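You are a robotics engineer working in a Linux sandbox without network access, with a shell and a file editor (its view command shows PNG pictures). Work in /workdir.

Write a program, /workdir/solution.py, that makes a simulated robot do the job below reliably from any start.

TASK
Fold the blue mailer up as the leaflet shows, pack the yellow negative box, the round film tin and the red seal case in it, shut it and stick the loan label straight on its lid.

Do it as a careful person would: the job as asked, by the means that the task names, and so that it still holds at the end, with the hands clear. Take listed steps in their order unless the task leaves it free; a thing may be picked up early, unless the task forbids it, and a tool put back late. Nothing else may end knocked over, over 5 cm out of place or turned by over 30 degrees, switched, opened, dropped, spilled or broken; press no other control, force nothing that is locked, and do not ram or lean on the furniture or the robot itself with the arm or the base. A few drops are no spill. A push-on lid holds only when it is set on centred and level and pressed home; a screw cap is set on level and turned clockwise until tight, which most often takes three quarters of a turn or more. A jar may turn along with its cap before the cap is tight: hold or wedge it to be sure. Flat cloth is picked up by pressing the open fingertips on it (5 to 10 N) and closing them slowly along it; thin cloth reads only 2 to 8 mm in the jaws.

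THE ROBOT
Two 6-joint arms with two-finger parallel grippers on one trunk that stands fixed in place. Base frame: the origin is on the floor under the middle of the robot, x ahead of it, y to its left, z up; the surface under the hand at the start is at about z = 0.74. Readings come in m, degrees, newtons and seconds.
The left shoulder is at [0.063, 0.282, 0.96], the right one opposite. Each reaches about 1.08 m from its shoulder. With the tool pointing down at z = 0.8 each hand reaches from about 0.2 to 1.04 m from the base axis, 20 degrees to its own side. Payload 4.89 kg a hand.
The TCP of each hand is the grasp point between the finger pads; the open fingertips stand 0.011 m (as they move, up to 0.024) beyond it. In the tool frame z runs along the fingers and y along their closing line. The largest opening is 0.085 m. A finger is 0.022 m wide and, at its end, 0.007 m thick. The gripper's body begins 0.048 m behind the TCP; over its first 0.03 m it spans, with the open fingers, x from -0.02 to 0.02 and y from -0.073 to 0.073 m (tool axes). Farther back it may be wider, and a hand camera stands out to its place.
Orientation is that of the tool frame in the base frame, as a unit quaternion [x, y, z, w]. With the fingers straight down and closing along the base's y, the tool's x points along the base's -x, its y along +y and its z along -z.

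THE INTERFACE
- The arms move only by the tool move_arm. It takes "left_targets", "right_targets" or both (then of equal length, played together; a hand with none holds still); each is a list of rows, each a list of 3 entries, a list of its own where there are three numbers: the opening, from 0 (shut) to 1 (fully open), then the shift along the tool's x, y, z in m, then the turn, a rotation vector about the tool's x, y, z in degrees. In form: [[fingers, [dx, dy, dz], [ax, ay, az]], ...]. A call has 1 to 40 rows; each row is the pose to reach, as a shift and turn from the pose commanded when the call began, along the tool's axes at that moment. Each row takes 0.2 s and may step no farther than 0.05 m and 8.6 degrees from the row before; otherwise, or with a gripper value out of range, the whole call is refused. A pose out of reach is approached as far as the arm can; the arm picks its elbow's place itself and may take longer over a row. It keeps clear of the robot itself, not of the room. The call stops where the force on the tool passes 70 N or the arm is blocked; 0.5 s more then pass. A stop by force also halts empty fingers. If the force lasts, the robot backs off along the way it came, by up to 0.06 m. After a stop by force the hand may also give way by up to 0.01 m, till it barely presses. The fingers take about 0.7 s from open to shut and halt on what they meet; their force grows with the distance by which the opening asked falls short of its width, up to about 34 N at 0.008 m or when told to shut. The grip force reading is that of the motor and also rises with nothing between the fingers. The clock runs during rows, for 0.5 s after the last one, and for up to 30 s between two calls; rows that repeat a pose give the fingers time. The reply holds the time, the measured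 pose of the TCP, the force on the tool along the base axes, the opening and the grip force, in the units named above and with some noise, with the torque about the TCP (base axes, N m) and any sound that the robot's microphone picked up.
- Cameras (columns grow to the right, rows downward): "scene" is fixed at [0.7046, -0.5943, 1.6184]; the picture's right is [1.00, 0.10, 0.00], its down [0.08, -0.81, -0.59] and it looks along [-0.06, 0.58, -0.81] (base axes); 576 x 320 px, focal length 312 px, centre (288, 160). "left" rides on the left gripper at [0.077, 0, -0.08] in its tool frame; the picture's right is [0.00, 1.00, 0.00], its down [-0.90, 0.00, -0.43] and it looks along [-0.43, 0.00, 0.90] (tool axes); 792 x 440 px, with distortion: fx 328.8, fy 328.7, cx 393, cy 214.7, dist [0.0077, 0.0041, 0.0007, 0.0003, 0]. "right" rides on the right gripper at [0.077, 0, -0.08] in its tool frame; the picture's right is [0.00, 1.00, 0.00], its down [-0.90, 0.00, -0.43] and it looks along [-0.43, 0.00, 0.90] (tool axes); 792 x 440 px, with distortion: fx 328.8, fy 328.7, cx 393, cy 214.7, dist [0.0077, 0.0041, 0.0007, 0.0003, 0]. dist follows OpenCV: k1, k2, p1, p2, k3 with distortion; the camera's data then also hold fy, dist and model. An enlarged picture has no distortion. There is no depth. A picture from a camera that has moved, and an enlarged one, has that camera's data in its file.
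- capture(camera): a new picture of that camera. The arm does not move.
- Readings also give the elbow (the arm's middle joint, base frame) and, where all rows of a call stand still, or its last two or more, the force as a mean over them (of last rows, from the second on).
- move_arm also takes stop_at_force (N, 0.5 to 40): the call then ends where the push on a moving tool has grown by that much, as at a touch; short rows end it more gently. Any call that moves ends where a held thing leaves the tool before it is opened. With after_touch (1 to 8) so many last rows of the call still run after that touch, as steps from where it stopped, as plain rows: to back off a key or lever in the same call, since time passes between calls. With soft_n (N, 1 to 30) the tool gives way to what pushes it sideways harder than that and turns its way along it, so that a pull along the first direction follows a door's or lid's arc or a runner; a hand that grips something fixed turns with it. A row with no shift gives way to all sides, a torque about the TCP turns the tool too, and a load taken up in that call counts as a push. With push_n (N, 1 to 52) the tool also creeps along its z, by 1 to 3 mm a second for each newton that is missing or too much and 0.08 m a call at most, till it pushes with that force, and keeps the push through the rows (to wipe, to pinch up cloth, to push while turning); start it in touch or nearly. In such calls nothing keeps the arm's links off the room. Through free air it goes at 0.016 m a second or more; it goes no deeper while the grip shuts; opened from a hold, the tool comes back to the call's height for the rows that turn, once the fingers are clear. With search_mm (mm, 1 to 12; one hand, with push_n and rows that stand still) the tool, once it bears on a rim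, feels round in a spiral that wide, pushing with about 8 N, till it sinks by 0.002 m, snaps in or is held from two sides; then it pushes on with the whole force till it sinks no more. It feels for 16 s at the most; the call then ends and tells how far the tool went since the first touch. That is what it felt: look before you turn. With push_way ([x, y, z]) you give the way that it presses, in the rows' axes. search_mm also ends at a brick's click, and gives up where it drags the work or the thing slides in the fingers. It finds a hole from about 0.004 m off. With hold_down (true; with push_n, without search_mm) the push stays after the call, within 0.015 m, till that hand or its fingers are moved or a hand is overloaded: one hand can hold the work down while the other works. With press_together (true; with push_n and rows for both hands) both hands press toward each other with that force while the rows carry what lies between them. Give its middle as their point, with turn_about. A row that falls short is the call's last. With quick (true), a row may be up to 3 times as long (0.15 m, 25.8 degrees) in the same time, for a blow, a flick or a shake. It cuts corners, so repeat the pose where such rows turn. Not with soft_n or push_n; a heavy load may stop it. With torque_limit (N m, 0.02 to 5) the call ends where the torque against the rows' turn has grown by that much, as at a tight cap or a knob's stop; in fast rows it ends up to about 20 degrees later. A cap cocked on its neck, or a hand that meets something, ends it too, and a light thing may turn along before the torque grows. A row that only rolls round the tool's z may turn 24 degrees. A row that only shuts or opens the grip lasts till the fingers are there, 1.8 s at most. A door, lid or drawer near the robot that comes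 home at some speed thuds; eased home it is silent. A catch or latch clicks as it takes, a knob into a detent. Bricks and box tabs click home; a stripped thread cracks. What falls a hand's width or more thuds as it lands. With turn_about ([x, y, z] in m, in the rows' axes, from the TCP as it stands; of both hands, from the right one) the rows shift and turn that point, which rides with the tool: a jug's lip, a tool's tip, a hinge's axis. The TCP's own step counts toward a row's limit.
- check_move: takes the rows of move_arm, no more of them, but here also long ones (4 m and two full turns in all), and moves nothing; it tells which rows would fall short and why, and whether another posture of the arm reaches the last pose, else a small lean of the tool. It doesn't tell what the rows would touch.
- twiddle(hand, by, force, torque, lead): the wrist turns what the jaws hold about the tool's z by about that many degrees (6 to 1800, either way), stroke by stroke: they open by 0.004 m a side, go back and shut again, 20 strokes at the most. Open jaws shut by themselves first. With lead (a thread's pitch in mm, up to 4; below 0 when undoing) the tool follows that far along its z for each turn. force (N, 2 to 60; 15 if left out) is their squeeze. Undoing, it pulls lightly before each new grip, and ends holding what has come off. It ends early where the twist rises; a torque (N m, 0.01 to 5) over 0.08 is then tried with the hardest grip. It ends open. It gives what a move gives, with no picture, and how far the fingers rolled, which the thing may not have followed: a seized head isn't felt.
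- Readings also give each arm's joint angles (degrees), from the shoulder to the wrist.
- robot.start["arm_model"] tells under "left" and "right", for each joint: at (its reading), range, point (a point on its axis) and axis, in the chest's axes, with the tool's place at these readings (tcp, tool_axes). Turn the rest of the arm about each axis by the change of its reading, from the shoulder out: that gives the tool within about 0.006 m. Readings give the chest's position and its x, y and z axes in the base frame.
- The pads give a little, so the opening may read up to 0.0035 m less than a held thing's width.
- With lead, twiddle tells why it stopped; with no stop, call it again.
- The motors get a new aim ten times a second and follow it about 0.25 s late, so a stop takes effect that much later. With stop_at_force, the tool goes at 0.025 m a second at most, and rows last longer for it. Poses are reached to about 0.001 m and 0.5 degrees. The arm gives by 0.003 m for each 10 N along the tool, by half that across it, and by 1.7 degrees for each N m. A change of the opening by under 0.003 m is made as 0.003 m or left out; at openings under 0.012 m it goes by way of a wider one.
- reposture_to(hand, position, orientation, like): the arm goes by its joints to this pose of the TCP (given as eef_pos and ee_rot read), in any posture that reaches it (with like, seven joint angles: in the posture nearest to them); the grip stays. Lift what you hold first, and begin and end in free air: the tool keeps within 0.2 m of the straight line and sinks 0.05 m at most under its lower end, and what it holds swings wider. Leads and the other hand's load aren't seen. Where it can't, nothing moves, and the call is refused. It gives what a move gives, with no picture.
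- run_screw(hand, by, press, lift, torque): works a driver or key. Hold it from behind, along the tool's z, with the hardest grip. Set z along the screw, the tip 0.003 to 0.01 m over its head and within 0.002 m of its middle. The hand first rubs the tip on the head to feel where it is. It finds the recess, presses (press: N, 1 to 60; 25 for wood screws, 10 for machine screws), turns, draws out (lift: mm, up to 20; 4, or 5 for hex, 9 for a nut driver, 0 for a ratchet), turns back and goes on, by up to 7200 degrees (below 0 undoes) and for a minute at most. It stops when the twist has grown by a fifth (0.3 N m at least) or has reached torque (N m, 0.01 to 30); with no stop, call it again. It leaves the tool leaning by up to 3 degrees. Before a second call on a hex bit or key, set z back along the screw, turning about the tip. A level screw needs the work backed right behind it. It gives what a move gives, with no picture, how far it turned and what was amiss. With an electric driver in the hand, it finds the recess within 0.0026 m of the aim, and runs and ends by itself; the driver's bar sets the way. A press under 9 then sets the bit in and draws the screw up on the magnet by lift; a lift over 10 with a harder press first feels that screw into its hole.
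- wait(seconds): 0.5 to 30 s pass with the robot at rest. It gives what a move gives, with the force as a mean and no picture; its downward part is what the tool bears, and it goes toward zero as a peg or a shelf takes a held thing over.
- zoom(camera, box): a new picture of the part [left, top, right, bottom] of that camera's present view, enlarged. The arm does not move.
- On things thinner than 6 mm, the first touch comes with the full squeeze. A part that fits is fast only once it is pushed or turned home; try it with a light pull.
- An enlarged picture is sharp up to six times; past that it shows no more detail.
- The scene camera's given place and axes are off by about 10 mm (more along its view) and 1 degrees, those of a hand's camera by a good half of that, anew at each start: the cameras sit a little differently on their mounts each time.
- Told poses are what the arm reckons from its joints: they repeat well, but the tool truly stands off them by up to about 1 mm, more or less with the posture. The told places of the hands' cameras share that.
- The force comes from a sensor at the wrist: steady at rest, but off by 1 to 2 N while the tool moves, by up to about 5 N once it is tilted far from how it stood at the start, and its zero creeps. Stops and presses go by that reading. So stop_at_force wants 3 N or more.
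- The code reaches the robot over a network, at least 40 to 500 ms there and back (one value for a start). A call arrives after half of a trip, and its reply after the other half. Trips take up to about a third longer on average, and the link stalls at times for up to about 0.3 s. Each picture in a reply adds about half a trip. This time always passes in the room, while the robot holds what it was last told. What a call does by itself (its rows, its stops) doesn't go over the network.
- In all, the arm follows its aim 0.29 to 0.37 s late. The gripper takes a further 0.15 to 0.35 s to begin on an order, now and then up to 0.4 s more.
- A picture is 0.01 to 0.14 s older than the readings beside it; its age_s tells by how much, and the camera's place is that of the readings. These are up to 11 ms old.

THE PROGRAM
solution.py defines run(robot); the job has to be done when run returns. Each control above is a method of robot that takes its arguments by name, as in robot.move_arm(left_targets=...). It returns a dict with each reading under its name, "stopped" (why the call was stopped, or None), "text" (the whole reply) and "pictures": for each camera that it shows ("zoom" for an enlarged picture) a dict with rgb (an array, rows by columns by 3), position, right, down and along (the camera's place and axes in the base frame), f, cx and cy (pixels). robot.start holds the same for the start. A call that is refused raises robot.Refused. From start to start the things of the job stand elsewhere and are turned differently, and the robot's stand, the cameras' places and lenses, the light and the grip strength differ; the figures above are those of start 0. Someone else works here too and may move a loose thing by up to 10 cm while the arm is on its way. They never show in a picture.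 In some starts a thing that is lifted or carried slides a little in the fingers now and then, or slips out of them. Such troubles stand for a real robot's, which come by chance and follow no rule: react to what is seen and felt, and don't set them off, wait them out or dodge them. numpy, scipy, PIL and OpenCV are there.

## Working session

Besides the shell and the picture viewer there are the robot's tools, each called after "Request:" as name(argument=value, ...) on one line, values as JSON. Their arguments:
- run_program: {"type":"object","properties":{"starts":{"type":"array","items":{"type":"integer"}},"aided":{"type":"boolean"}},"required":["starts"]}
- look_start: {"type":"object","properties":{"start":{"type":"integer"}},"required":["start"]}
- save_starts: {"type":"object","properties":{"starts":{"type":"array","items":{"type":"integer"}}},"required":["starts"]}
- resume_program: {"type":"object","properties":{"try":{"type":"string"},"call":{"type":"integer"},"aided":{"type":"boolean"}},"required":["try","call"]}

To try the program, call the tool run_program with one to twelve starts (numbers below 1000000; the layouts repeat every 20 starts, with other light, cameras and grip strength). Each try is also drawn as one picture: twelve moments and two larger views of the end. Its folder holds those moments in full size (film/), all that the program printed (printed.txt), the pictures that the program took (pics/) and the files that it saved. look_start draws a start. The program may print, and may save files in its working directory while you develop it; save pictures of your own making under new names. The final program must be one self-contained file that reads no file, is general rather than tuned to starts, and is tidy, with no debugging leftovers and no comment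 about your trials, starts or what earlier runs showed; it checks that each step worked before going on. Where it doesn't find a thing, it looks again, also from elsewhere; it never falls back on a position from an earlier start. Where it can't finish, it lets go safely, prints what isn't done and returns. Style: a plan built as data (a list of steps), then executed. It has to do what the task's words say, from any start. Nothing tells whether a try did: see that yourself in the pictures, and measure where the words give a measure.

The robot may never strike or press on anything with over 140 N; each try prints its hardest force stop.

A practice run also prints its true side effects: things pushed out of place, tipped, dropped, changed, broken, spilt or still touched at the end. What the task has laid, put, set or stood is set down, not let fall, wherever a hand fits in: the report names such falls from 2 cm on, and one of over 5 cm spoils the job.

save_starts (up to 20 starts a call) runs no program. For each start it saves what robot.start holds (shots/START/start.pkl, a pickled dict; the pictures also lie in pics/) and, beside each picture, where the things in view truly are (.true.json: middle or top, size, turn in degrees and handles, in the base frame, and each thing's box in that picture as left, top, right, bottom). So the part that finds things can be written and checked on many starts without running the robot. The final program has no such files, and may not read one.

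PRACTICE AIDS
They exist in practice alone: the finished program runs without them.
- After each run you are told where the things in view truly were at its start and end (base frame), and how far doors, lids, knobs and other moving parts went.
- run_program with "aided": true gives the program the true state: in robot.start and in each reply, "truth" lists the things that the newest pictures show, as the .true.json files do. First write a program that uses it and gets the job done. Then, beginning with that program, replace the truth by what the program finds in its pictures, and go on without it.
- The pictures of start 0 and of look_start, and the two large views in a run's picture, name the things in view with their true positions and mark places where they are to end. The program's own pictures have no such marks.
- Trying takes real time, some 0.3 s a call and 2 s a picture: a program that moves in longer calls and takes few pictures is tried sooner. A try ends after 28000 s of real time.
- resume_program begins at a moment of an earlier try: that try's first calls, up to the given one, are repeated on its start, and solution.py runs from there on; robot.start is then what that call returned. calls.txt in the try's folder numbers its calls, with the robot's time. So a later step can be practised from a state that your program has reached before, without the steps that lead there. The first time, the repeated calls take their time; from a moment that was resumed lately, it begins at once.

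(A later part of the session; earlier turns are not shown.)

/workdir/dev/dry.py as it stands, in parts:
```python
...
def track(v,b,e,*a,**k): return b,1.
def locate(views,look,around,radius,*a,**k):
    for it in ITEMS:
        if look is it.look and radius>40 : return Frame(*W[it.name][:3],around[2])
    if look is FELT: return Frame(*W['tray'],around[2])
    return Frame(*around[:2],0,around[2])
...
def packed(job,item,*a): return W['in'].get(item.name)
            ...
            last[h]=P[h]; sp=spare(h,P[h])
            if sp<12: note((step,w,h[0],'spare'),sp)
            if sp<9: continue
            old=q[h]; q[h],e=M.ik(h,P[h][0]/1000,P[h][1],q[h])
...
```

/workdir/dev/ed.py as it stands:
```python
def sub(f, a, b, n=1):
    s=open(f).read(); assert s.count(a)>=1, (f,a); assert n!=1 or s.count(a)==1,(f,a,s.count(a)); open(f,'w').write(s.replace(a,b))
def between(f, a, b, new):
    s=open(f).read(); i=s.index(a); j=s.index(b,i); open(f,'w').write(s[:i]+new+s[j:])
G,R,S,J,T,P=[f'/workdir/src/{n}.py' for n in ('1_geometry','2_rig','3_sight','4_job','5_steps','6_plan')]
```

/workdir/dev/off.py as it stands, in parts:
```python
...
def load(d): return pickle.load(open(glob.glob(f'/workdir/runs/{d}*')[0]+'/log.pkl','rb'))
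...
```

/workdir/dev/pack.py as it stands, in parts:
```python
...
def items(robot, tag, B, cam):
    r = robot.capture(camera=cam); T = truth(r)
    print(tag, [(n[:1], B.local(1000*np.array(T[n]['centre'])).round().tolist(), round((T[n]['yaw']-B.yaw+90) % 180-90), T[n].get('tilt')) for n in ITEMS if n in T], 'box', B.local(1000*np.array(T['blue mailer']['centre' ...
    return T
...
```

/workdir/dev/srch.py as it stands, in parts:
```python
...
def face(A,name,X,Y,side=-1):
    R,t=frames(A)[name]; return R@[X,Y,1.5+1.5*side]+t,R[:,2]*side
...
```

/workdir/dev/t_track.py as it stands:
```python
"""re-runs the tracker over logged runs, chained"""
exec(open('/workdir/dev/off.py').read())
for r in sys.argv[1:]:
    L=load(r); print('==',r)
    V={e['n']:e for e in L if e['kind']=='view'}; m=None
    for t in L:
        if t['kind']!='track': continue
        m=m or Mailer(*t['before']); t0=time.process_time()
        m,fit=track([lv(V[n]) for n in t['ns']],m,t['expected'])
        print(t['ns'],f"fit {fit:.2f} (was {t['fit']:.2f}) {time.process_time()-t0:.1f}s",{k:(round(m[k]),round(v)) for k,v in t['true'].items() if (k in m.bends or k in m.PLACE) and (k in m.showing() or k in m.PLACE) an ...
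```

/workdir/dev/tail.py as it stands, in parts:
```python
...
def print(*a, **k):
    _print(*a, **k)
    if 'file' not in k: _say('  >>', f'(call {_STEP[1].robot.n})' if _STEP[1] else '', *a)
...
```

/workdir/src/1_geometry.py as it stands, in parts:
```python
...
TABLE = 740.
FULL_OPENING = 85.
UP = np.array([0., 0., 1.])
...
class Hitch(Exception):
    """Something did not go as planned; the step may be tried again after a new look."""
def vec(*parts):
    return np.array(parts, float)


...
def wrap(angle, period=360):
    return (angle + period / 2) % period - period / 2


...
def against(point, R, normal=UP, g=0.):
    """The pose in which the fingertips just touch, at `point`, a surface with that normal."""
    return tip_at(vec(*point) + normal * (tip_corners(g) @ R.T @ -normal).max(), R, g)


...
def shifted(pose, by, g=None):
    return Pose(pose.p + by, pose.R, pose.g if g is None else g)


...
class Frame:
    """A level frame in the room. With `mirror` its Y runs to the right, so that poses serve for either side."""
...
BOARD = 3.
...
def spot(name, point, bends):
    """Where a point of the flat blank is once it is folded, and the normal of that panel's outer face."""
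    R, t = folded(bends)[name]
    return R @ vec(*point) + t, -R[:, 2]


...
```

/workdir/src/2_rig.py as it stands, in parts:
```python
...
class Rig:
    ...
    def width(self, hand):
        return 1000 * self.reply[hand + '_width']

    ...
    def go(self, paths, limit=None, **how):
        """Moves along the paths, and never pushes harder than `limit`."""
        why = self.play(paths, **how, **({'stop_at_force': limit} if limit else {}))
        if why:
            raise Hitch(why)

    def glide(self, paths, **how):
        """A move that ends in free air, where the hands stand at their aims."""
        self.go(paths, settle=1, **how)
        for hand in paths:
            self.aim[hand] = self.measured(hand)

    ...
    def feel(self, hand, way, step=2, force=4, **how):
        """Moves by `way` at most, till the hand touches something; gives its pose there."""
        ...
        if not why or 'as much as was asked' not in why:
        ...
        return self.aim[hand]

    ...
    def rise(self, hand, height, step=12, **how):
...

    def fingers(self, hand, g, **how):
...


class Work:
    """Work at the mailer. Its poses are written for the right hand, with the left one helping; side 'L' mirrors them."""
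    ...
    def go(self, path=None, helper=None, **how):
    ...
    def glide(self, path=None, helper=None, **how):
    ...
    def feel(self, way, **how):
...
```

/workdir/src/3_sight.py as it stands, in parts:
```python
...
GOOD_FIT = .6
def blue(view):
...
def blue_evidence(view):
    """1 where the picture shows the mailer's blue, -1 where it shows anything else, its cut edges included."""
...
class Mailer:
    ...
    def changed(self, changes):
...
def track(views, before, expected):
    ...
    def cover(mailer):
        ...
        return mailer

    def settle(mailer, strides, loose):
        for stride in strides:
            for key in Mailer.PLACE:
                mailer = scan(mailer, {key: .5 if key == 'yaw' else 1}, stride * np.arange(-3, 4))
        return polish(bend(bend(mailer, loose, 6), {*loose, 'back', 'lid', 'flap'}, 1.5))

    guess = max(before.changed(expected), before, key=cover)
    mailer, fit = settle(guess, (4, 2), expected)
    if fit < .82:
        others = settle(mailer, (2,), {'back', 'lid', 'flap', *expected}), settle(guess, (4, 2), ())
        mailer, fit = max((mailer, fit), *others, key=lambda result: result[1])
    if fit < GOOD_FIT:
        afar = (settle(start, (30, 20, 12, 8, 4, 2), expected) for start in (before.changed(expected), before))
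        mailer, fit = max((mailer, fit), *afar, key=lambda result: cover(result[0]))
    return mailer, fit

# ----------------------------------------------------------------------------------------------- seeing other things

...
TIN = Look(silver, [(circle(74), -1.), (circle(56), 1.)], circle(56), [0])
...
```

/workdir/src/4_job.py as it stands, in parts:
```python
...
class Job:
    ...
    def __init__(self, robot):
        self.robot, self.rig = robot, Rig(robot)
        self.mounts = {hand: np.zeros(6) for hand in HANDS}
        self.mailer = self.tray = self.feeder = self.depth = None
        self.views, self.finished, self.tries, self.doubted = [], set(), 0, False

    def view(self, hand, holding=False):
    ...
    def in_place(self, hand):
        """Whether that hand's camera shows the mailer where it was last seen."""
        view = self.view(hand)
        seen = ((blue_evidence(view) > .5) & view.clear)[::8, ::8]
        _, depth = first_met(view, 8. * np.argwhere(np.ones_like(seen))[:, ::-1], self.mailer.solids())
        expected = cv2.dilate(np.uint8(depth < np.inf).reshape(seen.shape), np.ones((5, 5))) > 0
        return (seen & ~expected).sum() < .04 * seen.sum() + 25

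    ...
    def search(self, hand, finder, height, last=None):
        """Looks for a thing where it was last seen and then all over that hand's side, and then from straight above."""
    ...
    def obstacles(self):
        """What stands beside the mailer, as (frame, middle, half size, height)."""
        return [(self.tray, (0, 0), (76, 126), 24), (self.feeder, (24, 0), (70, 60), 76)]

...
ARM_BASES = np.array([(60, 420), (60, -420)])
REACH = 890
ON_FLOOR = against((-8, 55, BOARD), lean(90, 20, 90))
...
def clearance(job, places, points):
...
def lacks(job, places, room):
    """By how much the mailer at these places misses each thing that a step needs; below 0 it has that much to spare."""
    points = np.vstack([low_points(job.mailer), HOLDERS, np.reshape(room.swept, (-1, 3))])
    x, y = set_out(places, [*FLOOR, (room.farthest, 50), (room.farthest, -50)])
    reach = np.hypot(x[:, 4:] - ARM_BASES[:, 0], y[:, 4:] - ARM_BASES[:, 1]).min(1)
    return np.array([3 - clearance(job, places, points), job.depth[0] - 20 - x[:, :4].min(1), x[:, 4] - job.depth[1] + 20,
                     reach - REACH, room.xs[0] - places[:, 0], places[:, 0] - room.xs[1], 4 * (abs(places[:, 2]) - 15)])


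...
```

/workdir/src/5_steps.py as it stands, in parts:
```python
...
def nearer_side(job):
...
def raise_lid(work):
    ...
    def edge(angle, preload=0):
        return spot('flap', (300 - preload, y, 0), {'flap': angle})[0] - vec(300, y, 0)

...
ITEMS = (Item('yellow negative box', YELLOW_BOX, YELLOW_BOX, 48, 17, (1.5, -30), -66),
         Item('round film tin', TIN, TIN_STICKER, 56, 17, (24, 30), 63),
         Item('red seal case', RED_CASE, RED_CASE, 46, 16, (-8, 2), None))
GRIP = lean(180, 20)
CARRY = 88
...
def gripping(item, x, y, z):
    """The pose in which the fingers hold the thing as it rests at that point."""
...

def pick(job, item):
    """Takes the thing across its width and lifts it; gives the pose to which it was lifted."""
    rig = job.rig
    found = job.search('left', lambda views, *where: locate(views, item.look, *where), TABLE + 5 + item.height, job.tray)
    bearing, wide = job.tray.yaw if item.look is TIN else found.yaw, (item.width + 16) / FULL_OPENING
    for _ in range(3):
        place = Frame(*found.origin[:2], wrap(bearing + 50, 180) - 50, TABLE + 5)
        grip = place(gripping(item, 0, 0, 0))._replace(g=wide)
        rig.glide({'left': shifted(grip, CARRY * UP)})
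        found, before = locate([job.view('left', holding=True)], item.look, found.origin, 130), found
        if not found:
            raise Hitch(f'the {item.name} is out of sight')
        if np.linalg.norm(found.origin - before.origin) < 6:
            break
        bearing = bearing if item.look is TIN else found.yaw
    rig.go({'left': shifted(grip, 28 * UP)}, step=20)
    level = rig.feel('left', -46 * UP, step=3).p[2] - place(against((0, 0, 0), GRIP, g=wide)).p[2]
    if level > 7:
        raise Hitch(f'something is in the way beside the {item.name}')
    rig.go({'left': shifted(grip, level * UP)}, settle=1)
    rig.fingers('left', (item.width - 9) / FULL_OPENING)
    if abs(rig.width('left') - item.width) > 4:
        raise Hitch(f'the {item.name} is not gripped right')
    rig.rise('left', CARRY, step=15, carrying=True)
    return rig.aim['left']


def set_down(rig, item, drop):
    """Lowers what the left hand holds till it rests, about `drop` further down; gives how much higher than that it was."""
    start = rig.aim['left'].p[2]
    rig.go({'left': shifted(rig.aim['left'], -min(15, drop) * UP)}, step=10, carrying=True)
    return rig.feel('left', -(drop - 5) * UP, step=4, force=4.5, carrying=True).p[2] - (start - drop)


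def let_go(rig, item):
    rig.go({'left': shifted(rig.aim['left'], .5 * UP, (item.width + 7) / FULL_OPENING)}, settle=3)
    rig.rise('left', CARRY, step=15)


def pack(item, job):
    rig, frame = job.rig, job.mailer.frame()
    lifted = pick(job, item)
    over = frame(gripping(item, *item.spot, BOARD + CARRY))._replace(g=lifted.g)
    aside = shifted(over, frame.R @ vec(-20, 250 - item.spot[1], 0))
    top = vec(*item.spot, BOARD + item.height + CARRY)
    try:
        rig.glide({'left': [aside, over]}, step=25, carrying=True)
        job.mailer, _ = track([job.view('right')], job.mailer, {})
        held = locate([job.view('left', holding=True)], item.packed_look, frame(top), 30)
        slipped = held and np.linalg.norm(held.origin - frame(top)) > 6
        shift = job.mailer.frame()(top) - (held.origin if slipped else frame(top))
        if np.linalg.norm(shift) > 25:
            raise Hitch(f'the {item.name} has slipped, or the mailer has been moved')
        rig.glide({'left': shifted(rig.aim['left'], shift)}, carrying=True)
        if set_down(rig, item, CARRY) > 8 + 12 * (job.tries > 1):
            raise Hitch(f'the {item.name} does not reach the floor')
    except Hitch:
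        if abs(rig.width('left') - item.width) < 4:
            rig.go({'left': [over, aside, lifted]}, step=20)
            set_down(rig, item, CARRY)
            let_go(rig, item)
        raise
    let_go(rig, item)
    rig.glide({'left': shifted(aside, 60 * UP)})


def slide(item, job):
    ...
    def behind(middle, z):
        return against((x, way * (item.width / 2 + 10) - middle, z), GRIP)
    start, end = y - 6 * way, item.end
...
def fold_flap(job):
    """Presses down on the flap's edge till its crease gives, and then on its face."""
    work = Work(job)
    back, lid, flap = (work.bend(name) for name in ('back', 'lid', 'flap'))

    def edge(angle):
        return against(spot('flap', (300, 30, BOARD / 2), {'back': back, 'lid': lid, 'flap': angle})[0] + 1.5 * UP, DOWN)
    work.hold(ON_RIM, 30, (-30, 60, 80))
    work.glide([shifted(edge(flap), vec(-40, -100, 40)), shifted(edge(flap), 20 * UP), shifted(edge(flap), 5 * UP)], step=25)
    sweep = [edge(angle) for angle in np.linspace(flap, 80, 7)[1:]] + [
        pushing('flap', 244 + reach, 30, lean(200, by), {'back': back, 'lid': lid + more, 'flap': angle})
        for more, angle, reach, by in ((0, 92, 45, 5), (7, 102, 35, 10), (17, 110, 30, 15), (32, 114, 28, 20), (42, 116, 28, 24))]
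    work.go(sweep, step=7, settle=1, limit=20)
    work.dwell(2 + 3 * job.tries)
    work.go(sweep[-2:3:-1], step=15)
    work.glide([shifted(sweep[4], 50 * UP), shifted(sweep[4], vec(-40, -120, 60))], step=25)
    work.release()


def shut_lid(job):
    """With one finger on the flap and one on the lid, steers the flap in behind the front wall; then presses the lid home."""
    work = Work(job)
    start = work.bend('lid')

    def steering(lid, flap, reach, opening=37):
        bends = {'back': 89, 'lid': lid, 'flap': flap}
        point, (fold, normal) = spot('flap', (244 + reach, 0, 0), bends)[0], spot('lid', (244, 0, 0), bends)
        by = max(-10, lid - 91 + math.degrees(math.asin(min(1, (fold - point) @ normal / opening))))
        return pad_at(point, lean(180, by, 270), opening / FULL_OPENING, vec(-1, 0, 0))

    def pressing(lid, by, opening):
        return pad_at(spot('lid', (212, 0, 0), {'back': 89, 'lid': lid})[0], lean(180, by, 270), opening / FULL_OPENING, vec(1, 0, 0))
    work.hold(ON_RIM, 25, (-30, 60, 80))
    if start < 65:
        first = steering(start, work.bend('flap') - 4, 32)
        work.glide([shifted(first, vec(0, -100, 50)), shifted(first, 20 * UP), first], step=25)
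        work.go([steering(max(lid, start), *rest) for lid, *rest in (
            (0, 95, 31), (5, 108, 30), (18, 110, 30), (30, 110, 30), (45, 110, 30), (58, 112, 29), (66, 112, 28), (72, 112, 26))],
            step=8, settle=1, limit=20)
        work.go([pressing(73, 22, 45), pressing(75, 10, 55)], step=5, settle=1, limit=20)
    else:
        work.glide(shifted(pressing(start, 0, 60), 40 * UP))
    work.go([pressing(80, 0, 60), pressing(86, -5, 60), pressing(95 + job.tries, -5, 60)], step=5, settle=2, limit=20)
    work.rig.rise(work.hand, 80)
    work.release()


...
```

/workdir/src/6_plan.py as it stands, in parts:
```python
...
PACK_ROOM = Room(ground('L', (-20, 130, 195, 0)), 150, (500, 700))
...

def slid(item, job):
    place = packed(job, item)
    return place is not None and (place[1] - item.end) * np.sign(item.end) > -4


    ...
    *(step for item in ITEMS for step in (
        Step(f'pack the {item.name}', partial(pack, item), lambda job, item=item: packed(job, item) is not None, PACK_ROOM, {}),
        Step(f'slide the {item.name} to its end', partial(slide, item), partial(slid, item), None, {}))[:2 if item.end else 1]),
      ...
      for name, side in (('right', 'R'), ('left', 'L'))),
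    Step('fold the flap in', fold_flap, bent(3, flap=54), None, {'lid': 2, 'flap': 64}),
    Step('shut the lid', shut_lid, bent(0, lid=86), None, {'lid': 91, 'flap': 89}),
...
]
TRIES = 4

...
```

```bash
cd /workdir; cat > /tmp/e.py <<'E'
exec(open('/workdir/dev/ed.py').read())
between(S,"    guess = max(before.changed(expected), before, key=cover)","# ----------------------------------------------------------------------------------------------- seeing other",'''    def best(*results):
        return max(results, key=lambda result: result[1] * max(cover(result[0]), 1))

    starts = [before.changed(expected), before] if expected else [before]
    mailer, fit = best(*(settle(start, (4, 2), expected) for start in starts))
    if fit < .82:
        mailer, fit = best((mailer, fit), settle(mailer, (2,), {'back', 'lid', 'flap', *expected}), settle(starts[0], (4, 2), ()))
    if fit < GOOD_FIT:
        mailer, fit = best((mailer, fit), *(settle(start, (30, 20, 12, 8, 4, 2), expected) for start in starts))
    return mailer, fit


''')
sub(J,"seen = ((blue_evidence(view) > .5) & view.clear)[::8, ::8]","seen = ((blue_evidence(view) > .5) & (blue(view) > 18) & view.clear)[::8, ::8]")
sub(J,"REACH = 890","REACH = 880")
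sub(J,"    return np.array([3 - clearance(job, places, points), job.depth[0] - 20 - x[:, :4].min(1), x[:, 4] - job.depth[1] + 20,\n                     reach - REACH, room.xs[0]","    return np.array([3 - clearance(job, places, points), job.depth[0] - 20 - x[:, :4].min(1), x[:, 4] - job.depth[1] + 20,\n                     reach - REACH + 8 * job.tries, room.xs[0]")
sub(J,"self.mailer = self.tray = self.feeder = self.depth = None","self.mailer = self.tray = self.feeder = self.thing = self.depth = None")
sub(J,"        return [(self.tray, (0, 0), (76, 126), 24), (self.feeder, (24, 0), (70, 60), 76)]","        found = (self.tray, (0, 0), (76, 126), 24), (self.feeder, (24, 0), (70, 60), 76), (self.thing, (0, 0), (35, 25), 24)\n        return [obstacle for obstacle in found if obstacle[0]]")
sub(T,"return spot('flap', (300 - preload, y, 0), {'flap': angle})[0] - vec(300, y, 0)","return spot('flap', (300 - 1.2 * preload, y, 0), {'flap': angle})[0] - vec(300, y, 0)")
sub(T,"56, 17, (24, 30), 63)","56, 17, (23, 30), 63)")
between(T,"def pick(job, item):","def set_down(",'''def find(job, item):
    """The frame on the thing's top, and its look there. After a slip it may lie in the mailer or beside it."""
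    lying, frame = packed(job, item), job.mailer.frame()
    if lying is not None:
        top = frame(vec(*lying[:2], BOARD + item.height))
        return Frame(*top[:2], frame.yaw + lying[2] * (item.look is not TIN), top[2]), item.packed_look
    job.thing = job.search('left', lambda views, *where: locate(views, item.look, *where), TABLE + 5 + item.height, job.tray)
    return job.thing, item.look


def pick(job, item):
    """Takes the thing across its width and lifts it; gives the pose to which it was lifted."""
    rig, wide = job.rig, (item.width + 16) / FULL_OPENING
    found, look = find(job, item)
    bearing = job.tray.yaw if look is TIN else found.yaw
    for _ in range(3):
        place = Frame(*found.origin[:2], wrap(bearing + 50, 180) - 50, found.origin[2] - item.height)
        grip = place(gripping(item, 0, 0, 0))._replace(g=wide)
        rig.glide({'left': shifted(grip, CARRY * UP)})
        found, before = locate([job.view('left', holding=True)], look, found.origin, 130 if look is item.look else 20), found
        if not found:
            raise Hitch(f'the {item.name} is out of sight')
        if np.linalg.norm(found.origin - before.origin) < 6:
            break
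        bearing = bearing if item.look is TIN else found.yaw
    rig.go({'left': shifted(grip, 28 * UP)}, step=20)
    level = rig.feel('left', -46 * UP, step=3).p[2] - place(against((0, 0, 0), GRIP, g=wide)).p[2]
    if level > 8:
        raise Hitch(f'something is in the way beside the {item.name}')
    rig.go({'left': shifted(grip, level * UP)}, settle=1)
    rig.fingers('left', (item.width - 9) / FULL_OPENING)
    if abs(rig.width('left') - item.width) > 4:
        raise Hitch(f'the {item.name} is not gripped right')
    job.thing = None
    rig.rise('left', CARRY, step=15, carrying=True)
    return rig.aim['left']


''')
between(T,"    top = vec(*item.spot, BOARD + item.height + CARRY)\n","        if set_down(rig, item, CARRY) > 8",'''    try:
        rig.glide({'left': [aside, over]}, step=25, carrying=True)
        job.mailer, _ = track([job.view('right')], job.mailer, {})
        if np.linalg.norm(job.mailer.frame().origin - frame.origin) > 10:
            raise Hitch('the mailer has been moved')
''')
sub(T,'''    let_go(rig, item)
    rig.glide({'left': shifted(aside, 60 * UP)})''','''    let_go(rig, item)
    job.finished.add(item.name)
    rig.glide({'left': shifted(aside, 60 * UP)})''')
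sub(T,"return against((x, way * (item.width / 2 + 10) - middle, z), GRIP)","return against((x + 3 * (item.look is not TIN), way * (item.width / 2 + 10) - middle, z), GRIP)")
sub(T,'''    """Presses down on the flap's edge till its crease gives, and then on its face."""
    work = Work(job)''','''    """Presses down on the flap's edge till its crease gives, and then on its face."""
    work = Work(job, nearer_side(job))''')
sub(T,'''then presses the lid home."""
    work = Work(job)''','''then presses the lid home."""
    work = Work(job, nearer_side(job))''')
sub(P,'''def slid(item, job):
    place = packed(job, item)
    return place is not None and (place[1] - item.end) * np.sign(item.end) > -4
''','''def stowed(item, job):
    """A thing that has slipped into the mailer is taken up and set down anew, unless the fingers can't get at it."""
    return packed(job, item) is not None and (item.name in job.finished or job.tries > 2)


def slid(item, job):
    """Where a thing can't be slid aside, there is height enough to set the next one on it."""
    place = packed(job, item)
    return place is None or (place[1] - item.end) * np.sign(item.end) > -4 or job.tries > 2
''')
sub(P,"lambda job, item=item: packed(job, item) is not None, PACK_ROOM","partial(stowed, item), PACK_ROOM")
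sub(P,"{'lid': 2, 'flap': 64}","{'back': 90, 'lid': 0, 'flap': 63}")
sub(P,"TRIES = 4","TRIES = 5")
E
python3 /tmp/e.py; cat dev/far.py; cat dev/build.py; sed -i "s/if sp<12: note/if sp<20: note/; s/if sp<9: continue/if sp<12: continue/" dev/dry.py; (python3 dev/t_track.py 054_start321 053_start301 049_start212 > /tmp/t1.txt & python3 dev/t_track.py 054_start339 053_start302  > /tmp/t2.txt; wait); cat /tmp/t1.txt /tmp/t2.txt | sed -E "s/'[LR](top|inner)': \([0-9-]+, [0-9-]+\),? ?//g" | awk '/==/ || !/\{\}/ || $4<0.8' | cut -c1-200; cat /tmp/t1.txt /tmp/t2.txt | grep -o '[0-9.]*s ' | awk '{s+=$1} END {print s/NR, NR}'
```

```text
import sys
ARGS=sys.argv[1:]
src=open('/workdir/dev/dry.py').read()
A_,B_=src.split("if __name__=='__main__':")
exec(A_)
def make_room(job,rooms): job.mailer=Mailer(PLACE,job.mailer.bends)
for arg in ARGS:
    PLACE=eval(arg); print(PLACE); sys.argv=['x','16']
    exec('if 1:'+B_.replace("if d.min()<6: note","if 0: note"))
"""build.py [final] | [stop=K] [resume=runs/NNN_startS:K]"""
import sys, glob, pickle, base64
args = dict(a.split('=') if '=' in a else (a, '') for a in sys.argv[1:])
src = ''.join(open(f).read() for f in sorted(glob.glob('/workdir/src/[1-6]_*.py')))
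if 'final' not in args:
    res = None
    if 'resume' in args:
        d, k = args['resume'].split(':')
        d = glob.glob(f'/workdir/runs/{d}*')[0]
        res = [e for e in pickle.load(open(d+'/log.pkl', 'rb')) if e['kind'] == 'step' and e['k'] == int(k)][-1]
        print('resume', d.split('/')[-1], 'call', res['n'])
    src += '\nimport pickle as _pickle, base64 as _b64\n_RESUME = _pickle.loads(_b64.b64decode(%r))\n_STOP = %s\n' % (base64.b64encode(pickle.dumps(res)), args.get('stop'))
    src += open('/workdir/dev/tail.py').read()
    if 'extra' in args:
        src += open(args['extra']).read()
open('/workdir/solution.py', 'w').write(src)
compile(src, 'solution.py', 'exec')
== 054_start321
[16, 17] fit 0.85 (was 0.85) 1.5s {'y': (62, 64)} [0, 0, 0]
[111, 112] fit 0.91 (was 0.90) 5.4s {'y': (60, 62)} [79, 77, -20]
[141, 142] fit 0.88 (was 0.88) 3.9s {'y': (36, 38)} [85, 89, -2]
[168, 169] fit 0.91 (was 0.91) 4.9s {'y': (34, 36)} [88, 89, -1]
[209] fit 0.74 (was 0.74) 2.1s {} [89, 89, -1]
[235] fit 0.82 (was 0.81) 2.1s {} [89, 89, -1]
[252, 253] fit 0.91 (was 0.91) 1.0s {'y': (28, 30)} [89, 89, -1]
[266] fit 0.92 (was 0.92) 0.7s {} [89, 89, 0]
[275, 276] fit 0.91 (was 0.91) 1.0s {'y': (28, 30)} [89, 89, -1]
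[283, 284] fit 0.91 (was 0.91) 1.0s {'y': (28, 30)} [90, 89, 0]
[297] fit 0.84 (was 0.85) 0.7s {} [89, 89, -1]
[334, 335] fit 0.89 (was 0.89) 2.8s {'y': (28, 30)} [90, 92, -3]
[348, 349] fit 0.78 (was 0.79) 4.9s {} [90, 90, -1]
[362, 363] fit 0.78 (was 0.78) 5.0s {} [90, 90, 2]
[376, 377] fit 0.99 (was 0.98) 2.1s {'y': (28, 30)} [89, 92, 94]
[398] fit 0.98 (was 0.98) 0.6s {} [90, 92, 94]
[404] fit 0.94 (was 0.94) 0.5s {} [90, 92, 94]
[427, 428] fit 0.96 (was 0.96) 0.8s {'lid': (96, 91)} [89, 91, 96]
[444, 445] fit 0.99 (was 0.99) 0.9s {'lid': (96, 92)} [90, 92, 96]
== 053_start301
== 049_start212
[278] fit 0.81 (was 0.81) 2.4s {} [89, 89, -1]
[325] fit 0.90 (was 0.90) 0.7s {} [89, 89, -1]
[372] fit 0.84 (was 0.84) 0.7s {} [89, 89, -1]
[480, 481] fit 0.83 (was 0.82) 2.0s {'lid': (87, 91)} [89, 92, 87]
== 054_start339
[227] fit 0.84 (was 0.84) 0.6s {'y': (150, 148)} [89, 90, -1]
[295] fit 0.89 (was 0.89) 0.6s {'y': (144, 142)} [89, 90, -1]
[326] fit 0.86 (was 0.86) 0.7s {'y': (147, 145)} [89, 90, -1]
[349, 350] fit 0.88 (was 0.88) 2.7s {'y': (146, 144)} [89, 91, -1]
== 053_start302
[238] fit 0.76 (was 0.76) 2.1s {} [89, 89, 1]
[268] fit 0.87 (was 0.87) 0.7s {} [89, 89, 1]
[298] fit 0.84 (was 0.84) 0.8s {} [89, 89, 1]
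[381, 382] fit 0.85 (was 0.84) 2.2s {'lid': (104, 91), 'flap': (84, 89)} [90, 92, 104]
[403] fit 0.98 (was 0.98) 0.7s {'lid': (104, 91), 'flap': (84, 89), } [89, 92, 104]
[409] fit 0.98 (was 0.98) 0.7s {'lid': (104, 91), 'flap': (84, 89), } [89, 92, 104]
[415] fit 0.97 (was 0.97) 0.7s {'lid': (104, 91), 'flap': (84, 89), } [89, 92, 104]
[421] fit 0.91 (was 0.90) 0.7s {'lid': (104, 91), 'flap': (84, 89), } [89, 91, 104]
[424] fit 0.90 (was 0.90) 0.7s {'Router': (94, 90), 'lid': (104, 91), 'flap': (84, 89), } [89, 91, 104]
[447, 448] fit 0.92 (was 0.92) 1.1s {'lid': (104, 92), 'flap': (84, 88)} [89, 91, 104]
[464, 465] fit 0.96 (was 0.96) 0.8s {'lid': (104, 92), 'flap': (84, 88)} [89, 91, 104]
1.52969 256
```

```bash
cd /workdir; python3 - <<'E'
import json,glob
for k in range(20):
    T={}
    for f in glob.glob(f'/workdir/shots/{k}/pics/*.true.json'):
        for t in json.load(open(f))['things']: T[t['name']]=t
    print(k,T['blue mailer']['centre'][:2],end='; ')
E
cat > dev/x_drop.py <<'E'

# forced drops, keyed by where the blank lies
_DROPS = {}
_pick, _survey_done = pick, []
def pick(job, item):
    lifted = _pick(job, item)
    m = next(t for t in job.robot._r.start['truth'] if t['name'] == 'blue mailer')['centre']
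    for (x, y), drops in _DROPS.items():
        if abs(m[0]-x) < .004 and abs(m[1]-y) < .004 and item.name[:3] in drops:
            Y = drops.pop(item.name[:3]); frame = job.mailer.frame()
            over = frame(gripping(item, item.spot[0]-20*(Y-item.spot[1])/(250-item.spot[1]), Y, BOARD + CARRY))._replace(g=lifted.g)
            job.rig.glide({'left': [shifted(over, frame.R @ vec(-10, 250 - Y, 0)), over]}, step=25, carrying=True)
            job.rig.fingers('left', (item.width + 7) / FULL_OPENING)
            raise Hitch(f'TEST DROP at {Y}')
    return lifted
E
sed -i 's/^def locate(views,look,around,radius,\*a,\*\*k):/def locate(views,look,around,radius,*a,**k):/' dev/dry.py
(python3 dev/far.py 660,150,0 700,0,0 520,200,0 > /tmp/d1.txt 2>&1 &  python3 dev/far.py 660,-150,0 690,-100,-8 690,100,8 > /tmp/d2.txt 2>&1; wait); cat /tmp/d1.txt /tmp/d2.txt
```

```text
0 [0.624, -0.036]; 1 [0.696, 0.064]; 2 [0.551, -0.099]; 3 [0.468, 0.039]; 4 [0.612, 0.018]; 5 [0.672, 0.007]; 6 [0.654, -0.052]; 7 [0.617, -0.091]; 8 [0.539, -0.015]; 9 [0.568, -0.066]; 10 [0.623, 0.006]; 11 [0.552, 0.132]; 12 [0.455, 0.009]; 13 [0.656, -0.049]; 14 [0.561, -0.051]; 15 [0.566, -0.048]; 16 [0.681, -0.129]; 17 [0.647, 0.0]; 18 [0.524, 0.107]; 19 [0.661, 0.099]; (660, 150, 0)
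16 time 879 1:[660. 150.   0.]!0=55
   1 pry:966 l spare 20
(700, 0, 0)
16 time 875 1:[700.   0.   0.]!3=76
   1 pry:966 r spare -66; 1 pry:967 r spare -64; 1 pry:968 r spare -64; 1 pry:971 r spare -64; 1 pry:973 r spare -66; 1 raise_lid:999 r spare -65; 1 raise_lid:1000 r spare -58; 1 raise_lid:1002 r spare -22; 1 raise_lid:1007 r spare -29; 1 raise_lid:1010 r spare -30; 1 raise_lid:1011 r spare 15; 1 raise_lid:1012 r spare 16; 1 raise_lid:1013 r spare -44; 1 fold_back:1024 r spare -62; 1 fold_back:1025 r spare -31; 1 fold_back:1025 r jump -87; 1 fold_back:1029 r spare -1; 5 square_walls:1110 r spare -47; 5 square_walls:1111 r spare -24; 5 square_walls:1111 r jump -27; 5 square_walls:1113 r spare -25
(520, 200, 0)
16 time 880 1:[520. 200.   0.]!1=113
   
(660, -150, 0)
16 time 873 1:[ 660. -150.    0.]
   1 pry:966 r spare 20; 17 line_up:1436 l spare 1
(690, -100, -8)
16 time 873 1:[ 690. -100.   -8.]!3=15
   1 pry:966 r spare -4; 1 pry:967 r spare -1; 1 pry:968 r spare -1; 1 pry:971 r spare -1; 1 pry:973 r spare -4; 1 raise_lid:999 r spare -3; 1 raise_lid:1000 r spare 4; 1 raise_lid:1013 r spare 15; 1 fold_back:1024 r spare -3; 1 fold_back:1024 r jump -37; 5 square_walls:1110 r spare 13; 17 line_up:1436 l spare 15
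(690, 100, 8)
16 time 878 1:[690. 100.   8.]!0=78
   1 pry:966 l spare -4; 1 pry:967 l spare -1; 1 pry:968 l spare -1; 1 pry:971 l spare -1; 1 pry:973 l spare -4; 1 raise_lid:999 l spare -3; 1 raise_lid:1000 l spare 4; 1 raise_lid:1013 l spare 15; 1 fold_back:1024 l spare -3; 1 fold_back:1024 l jump -37; 5 square_walls:1110 l spare 13
```

```bash
cd /workdir; ls; wc -l src/*.py
```

```text
dev
pics
runs
shots
solution.py
src
start0
view
  220 src/1_geometry.py
  150 src/2_rig.py
  360 src/3_sight.py
  218 src/4_job.py
  551 src/5_steps.py
  111 src/6_plan.py
 1610 total
```

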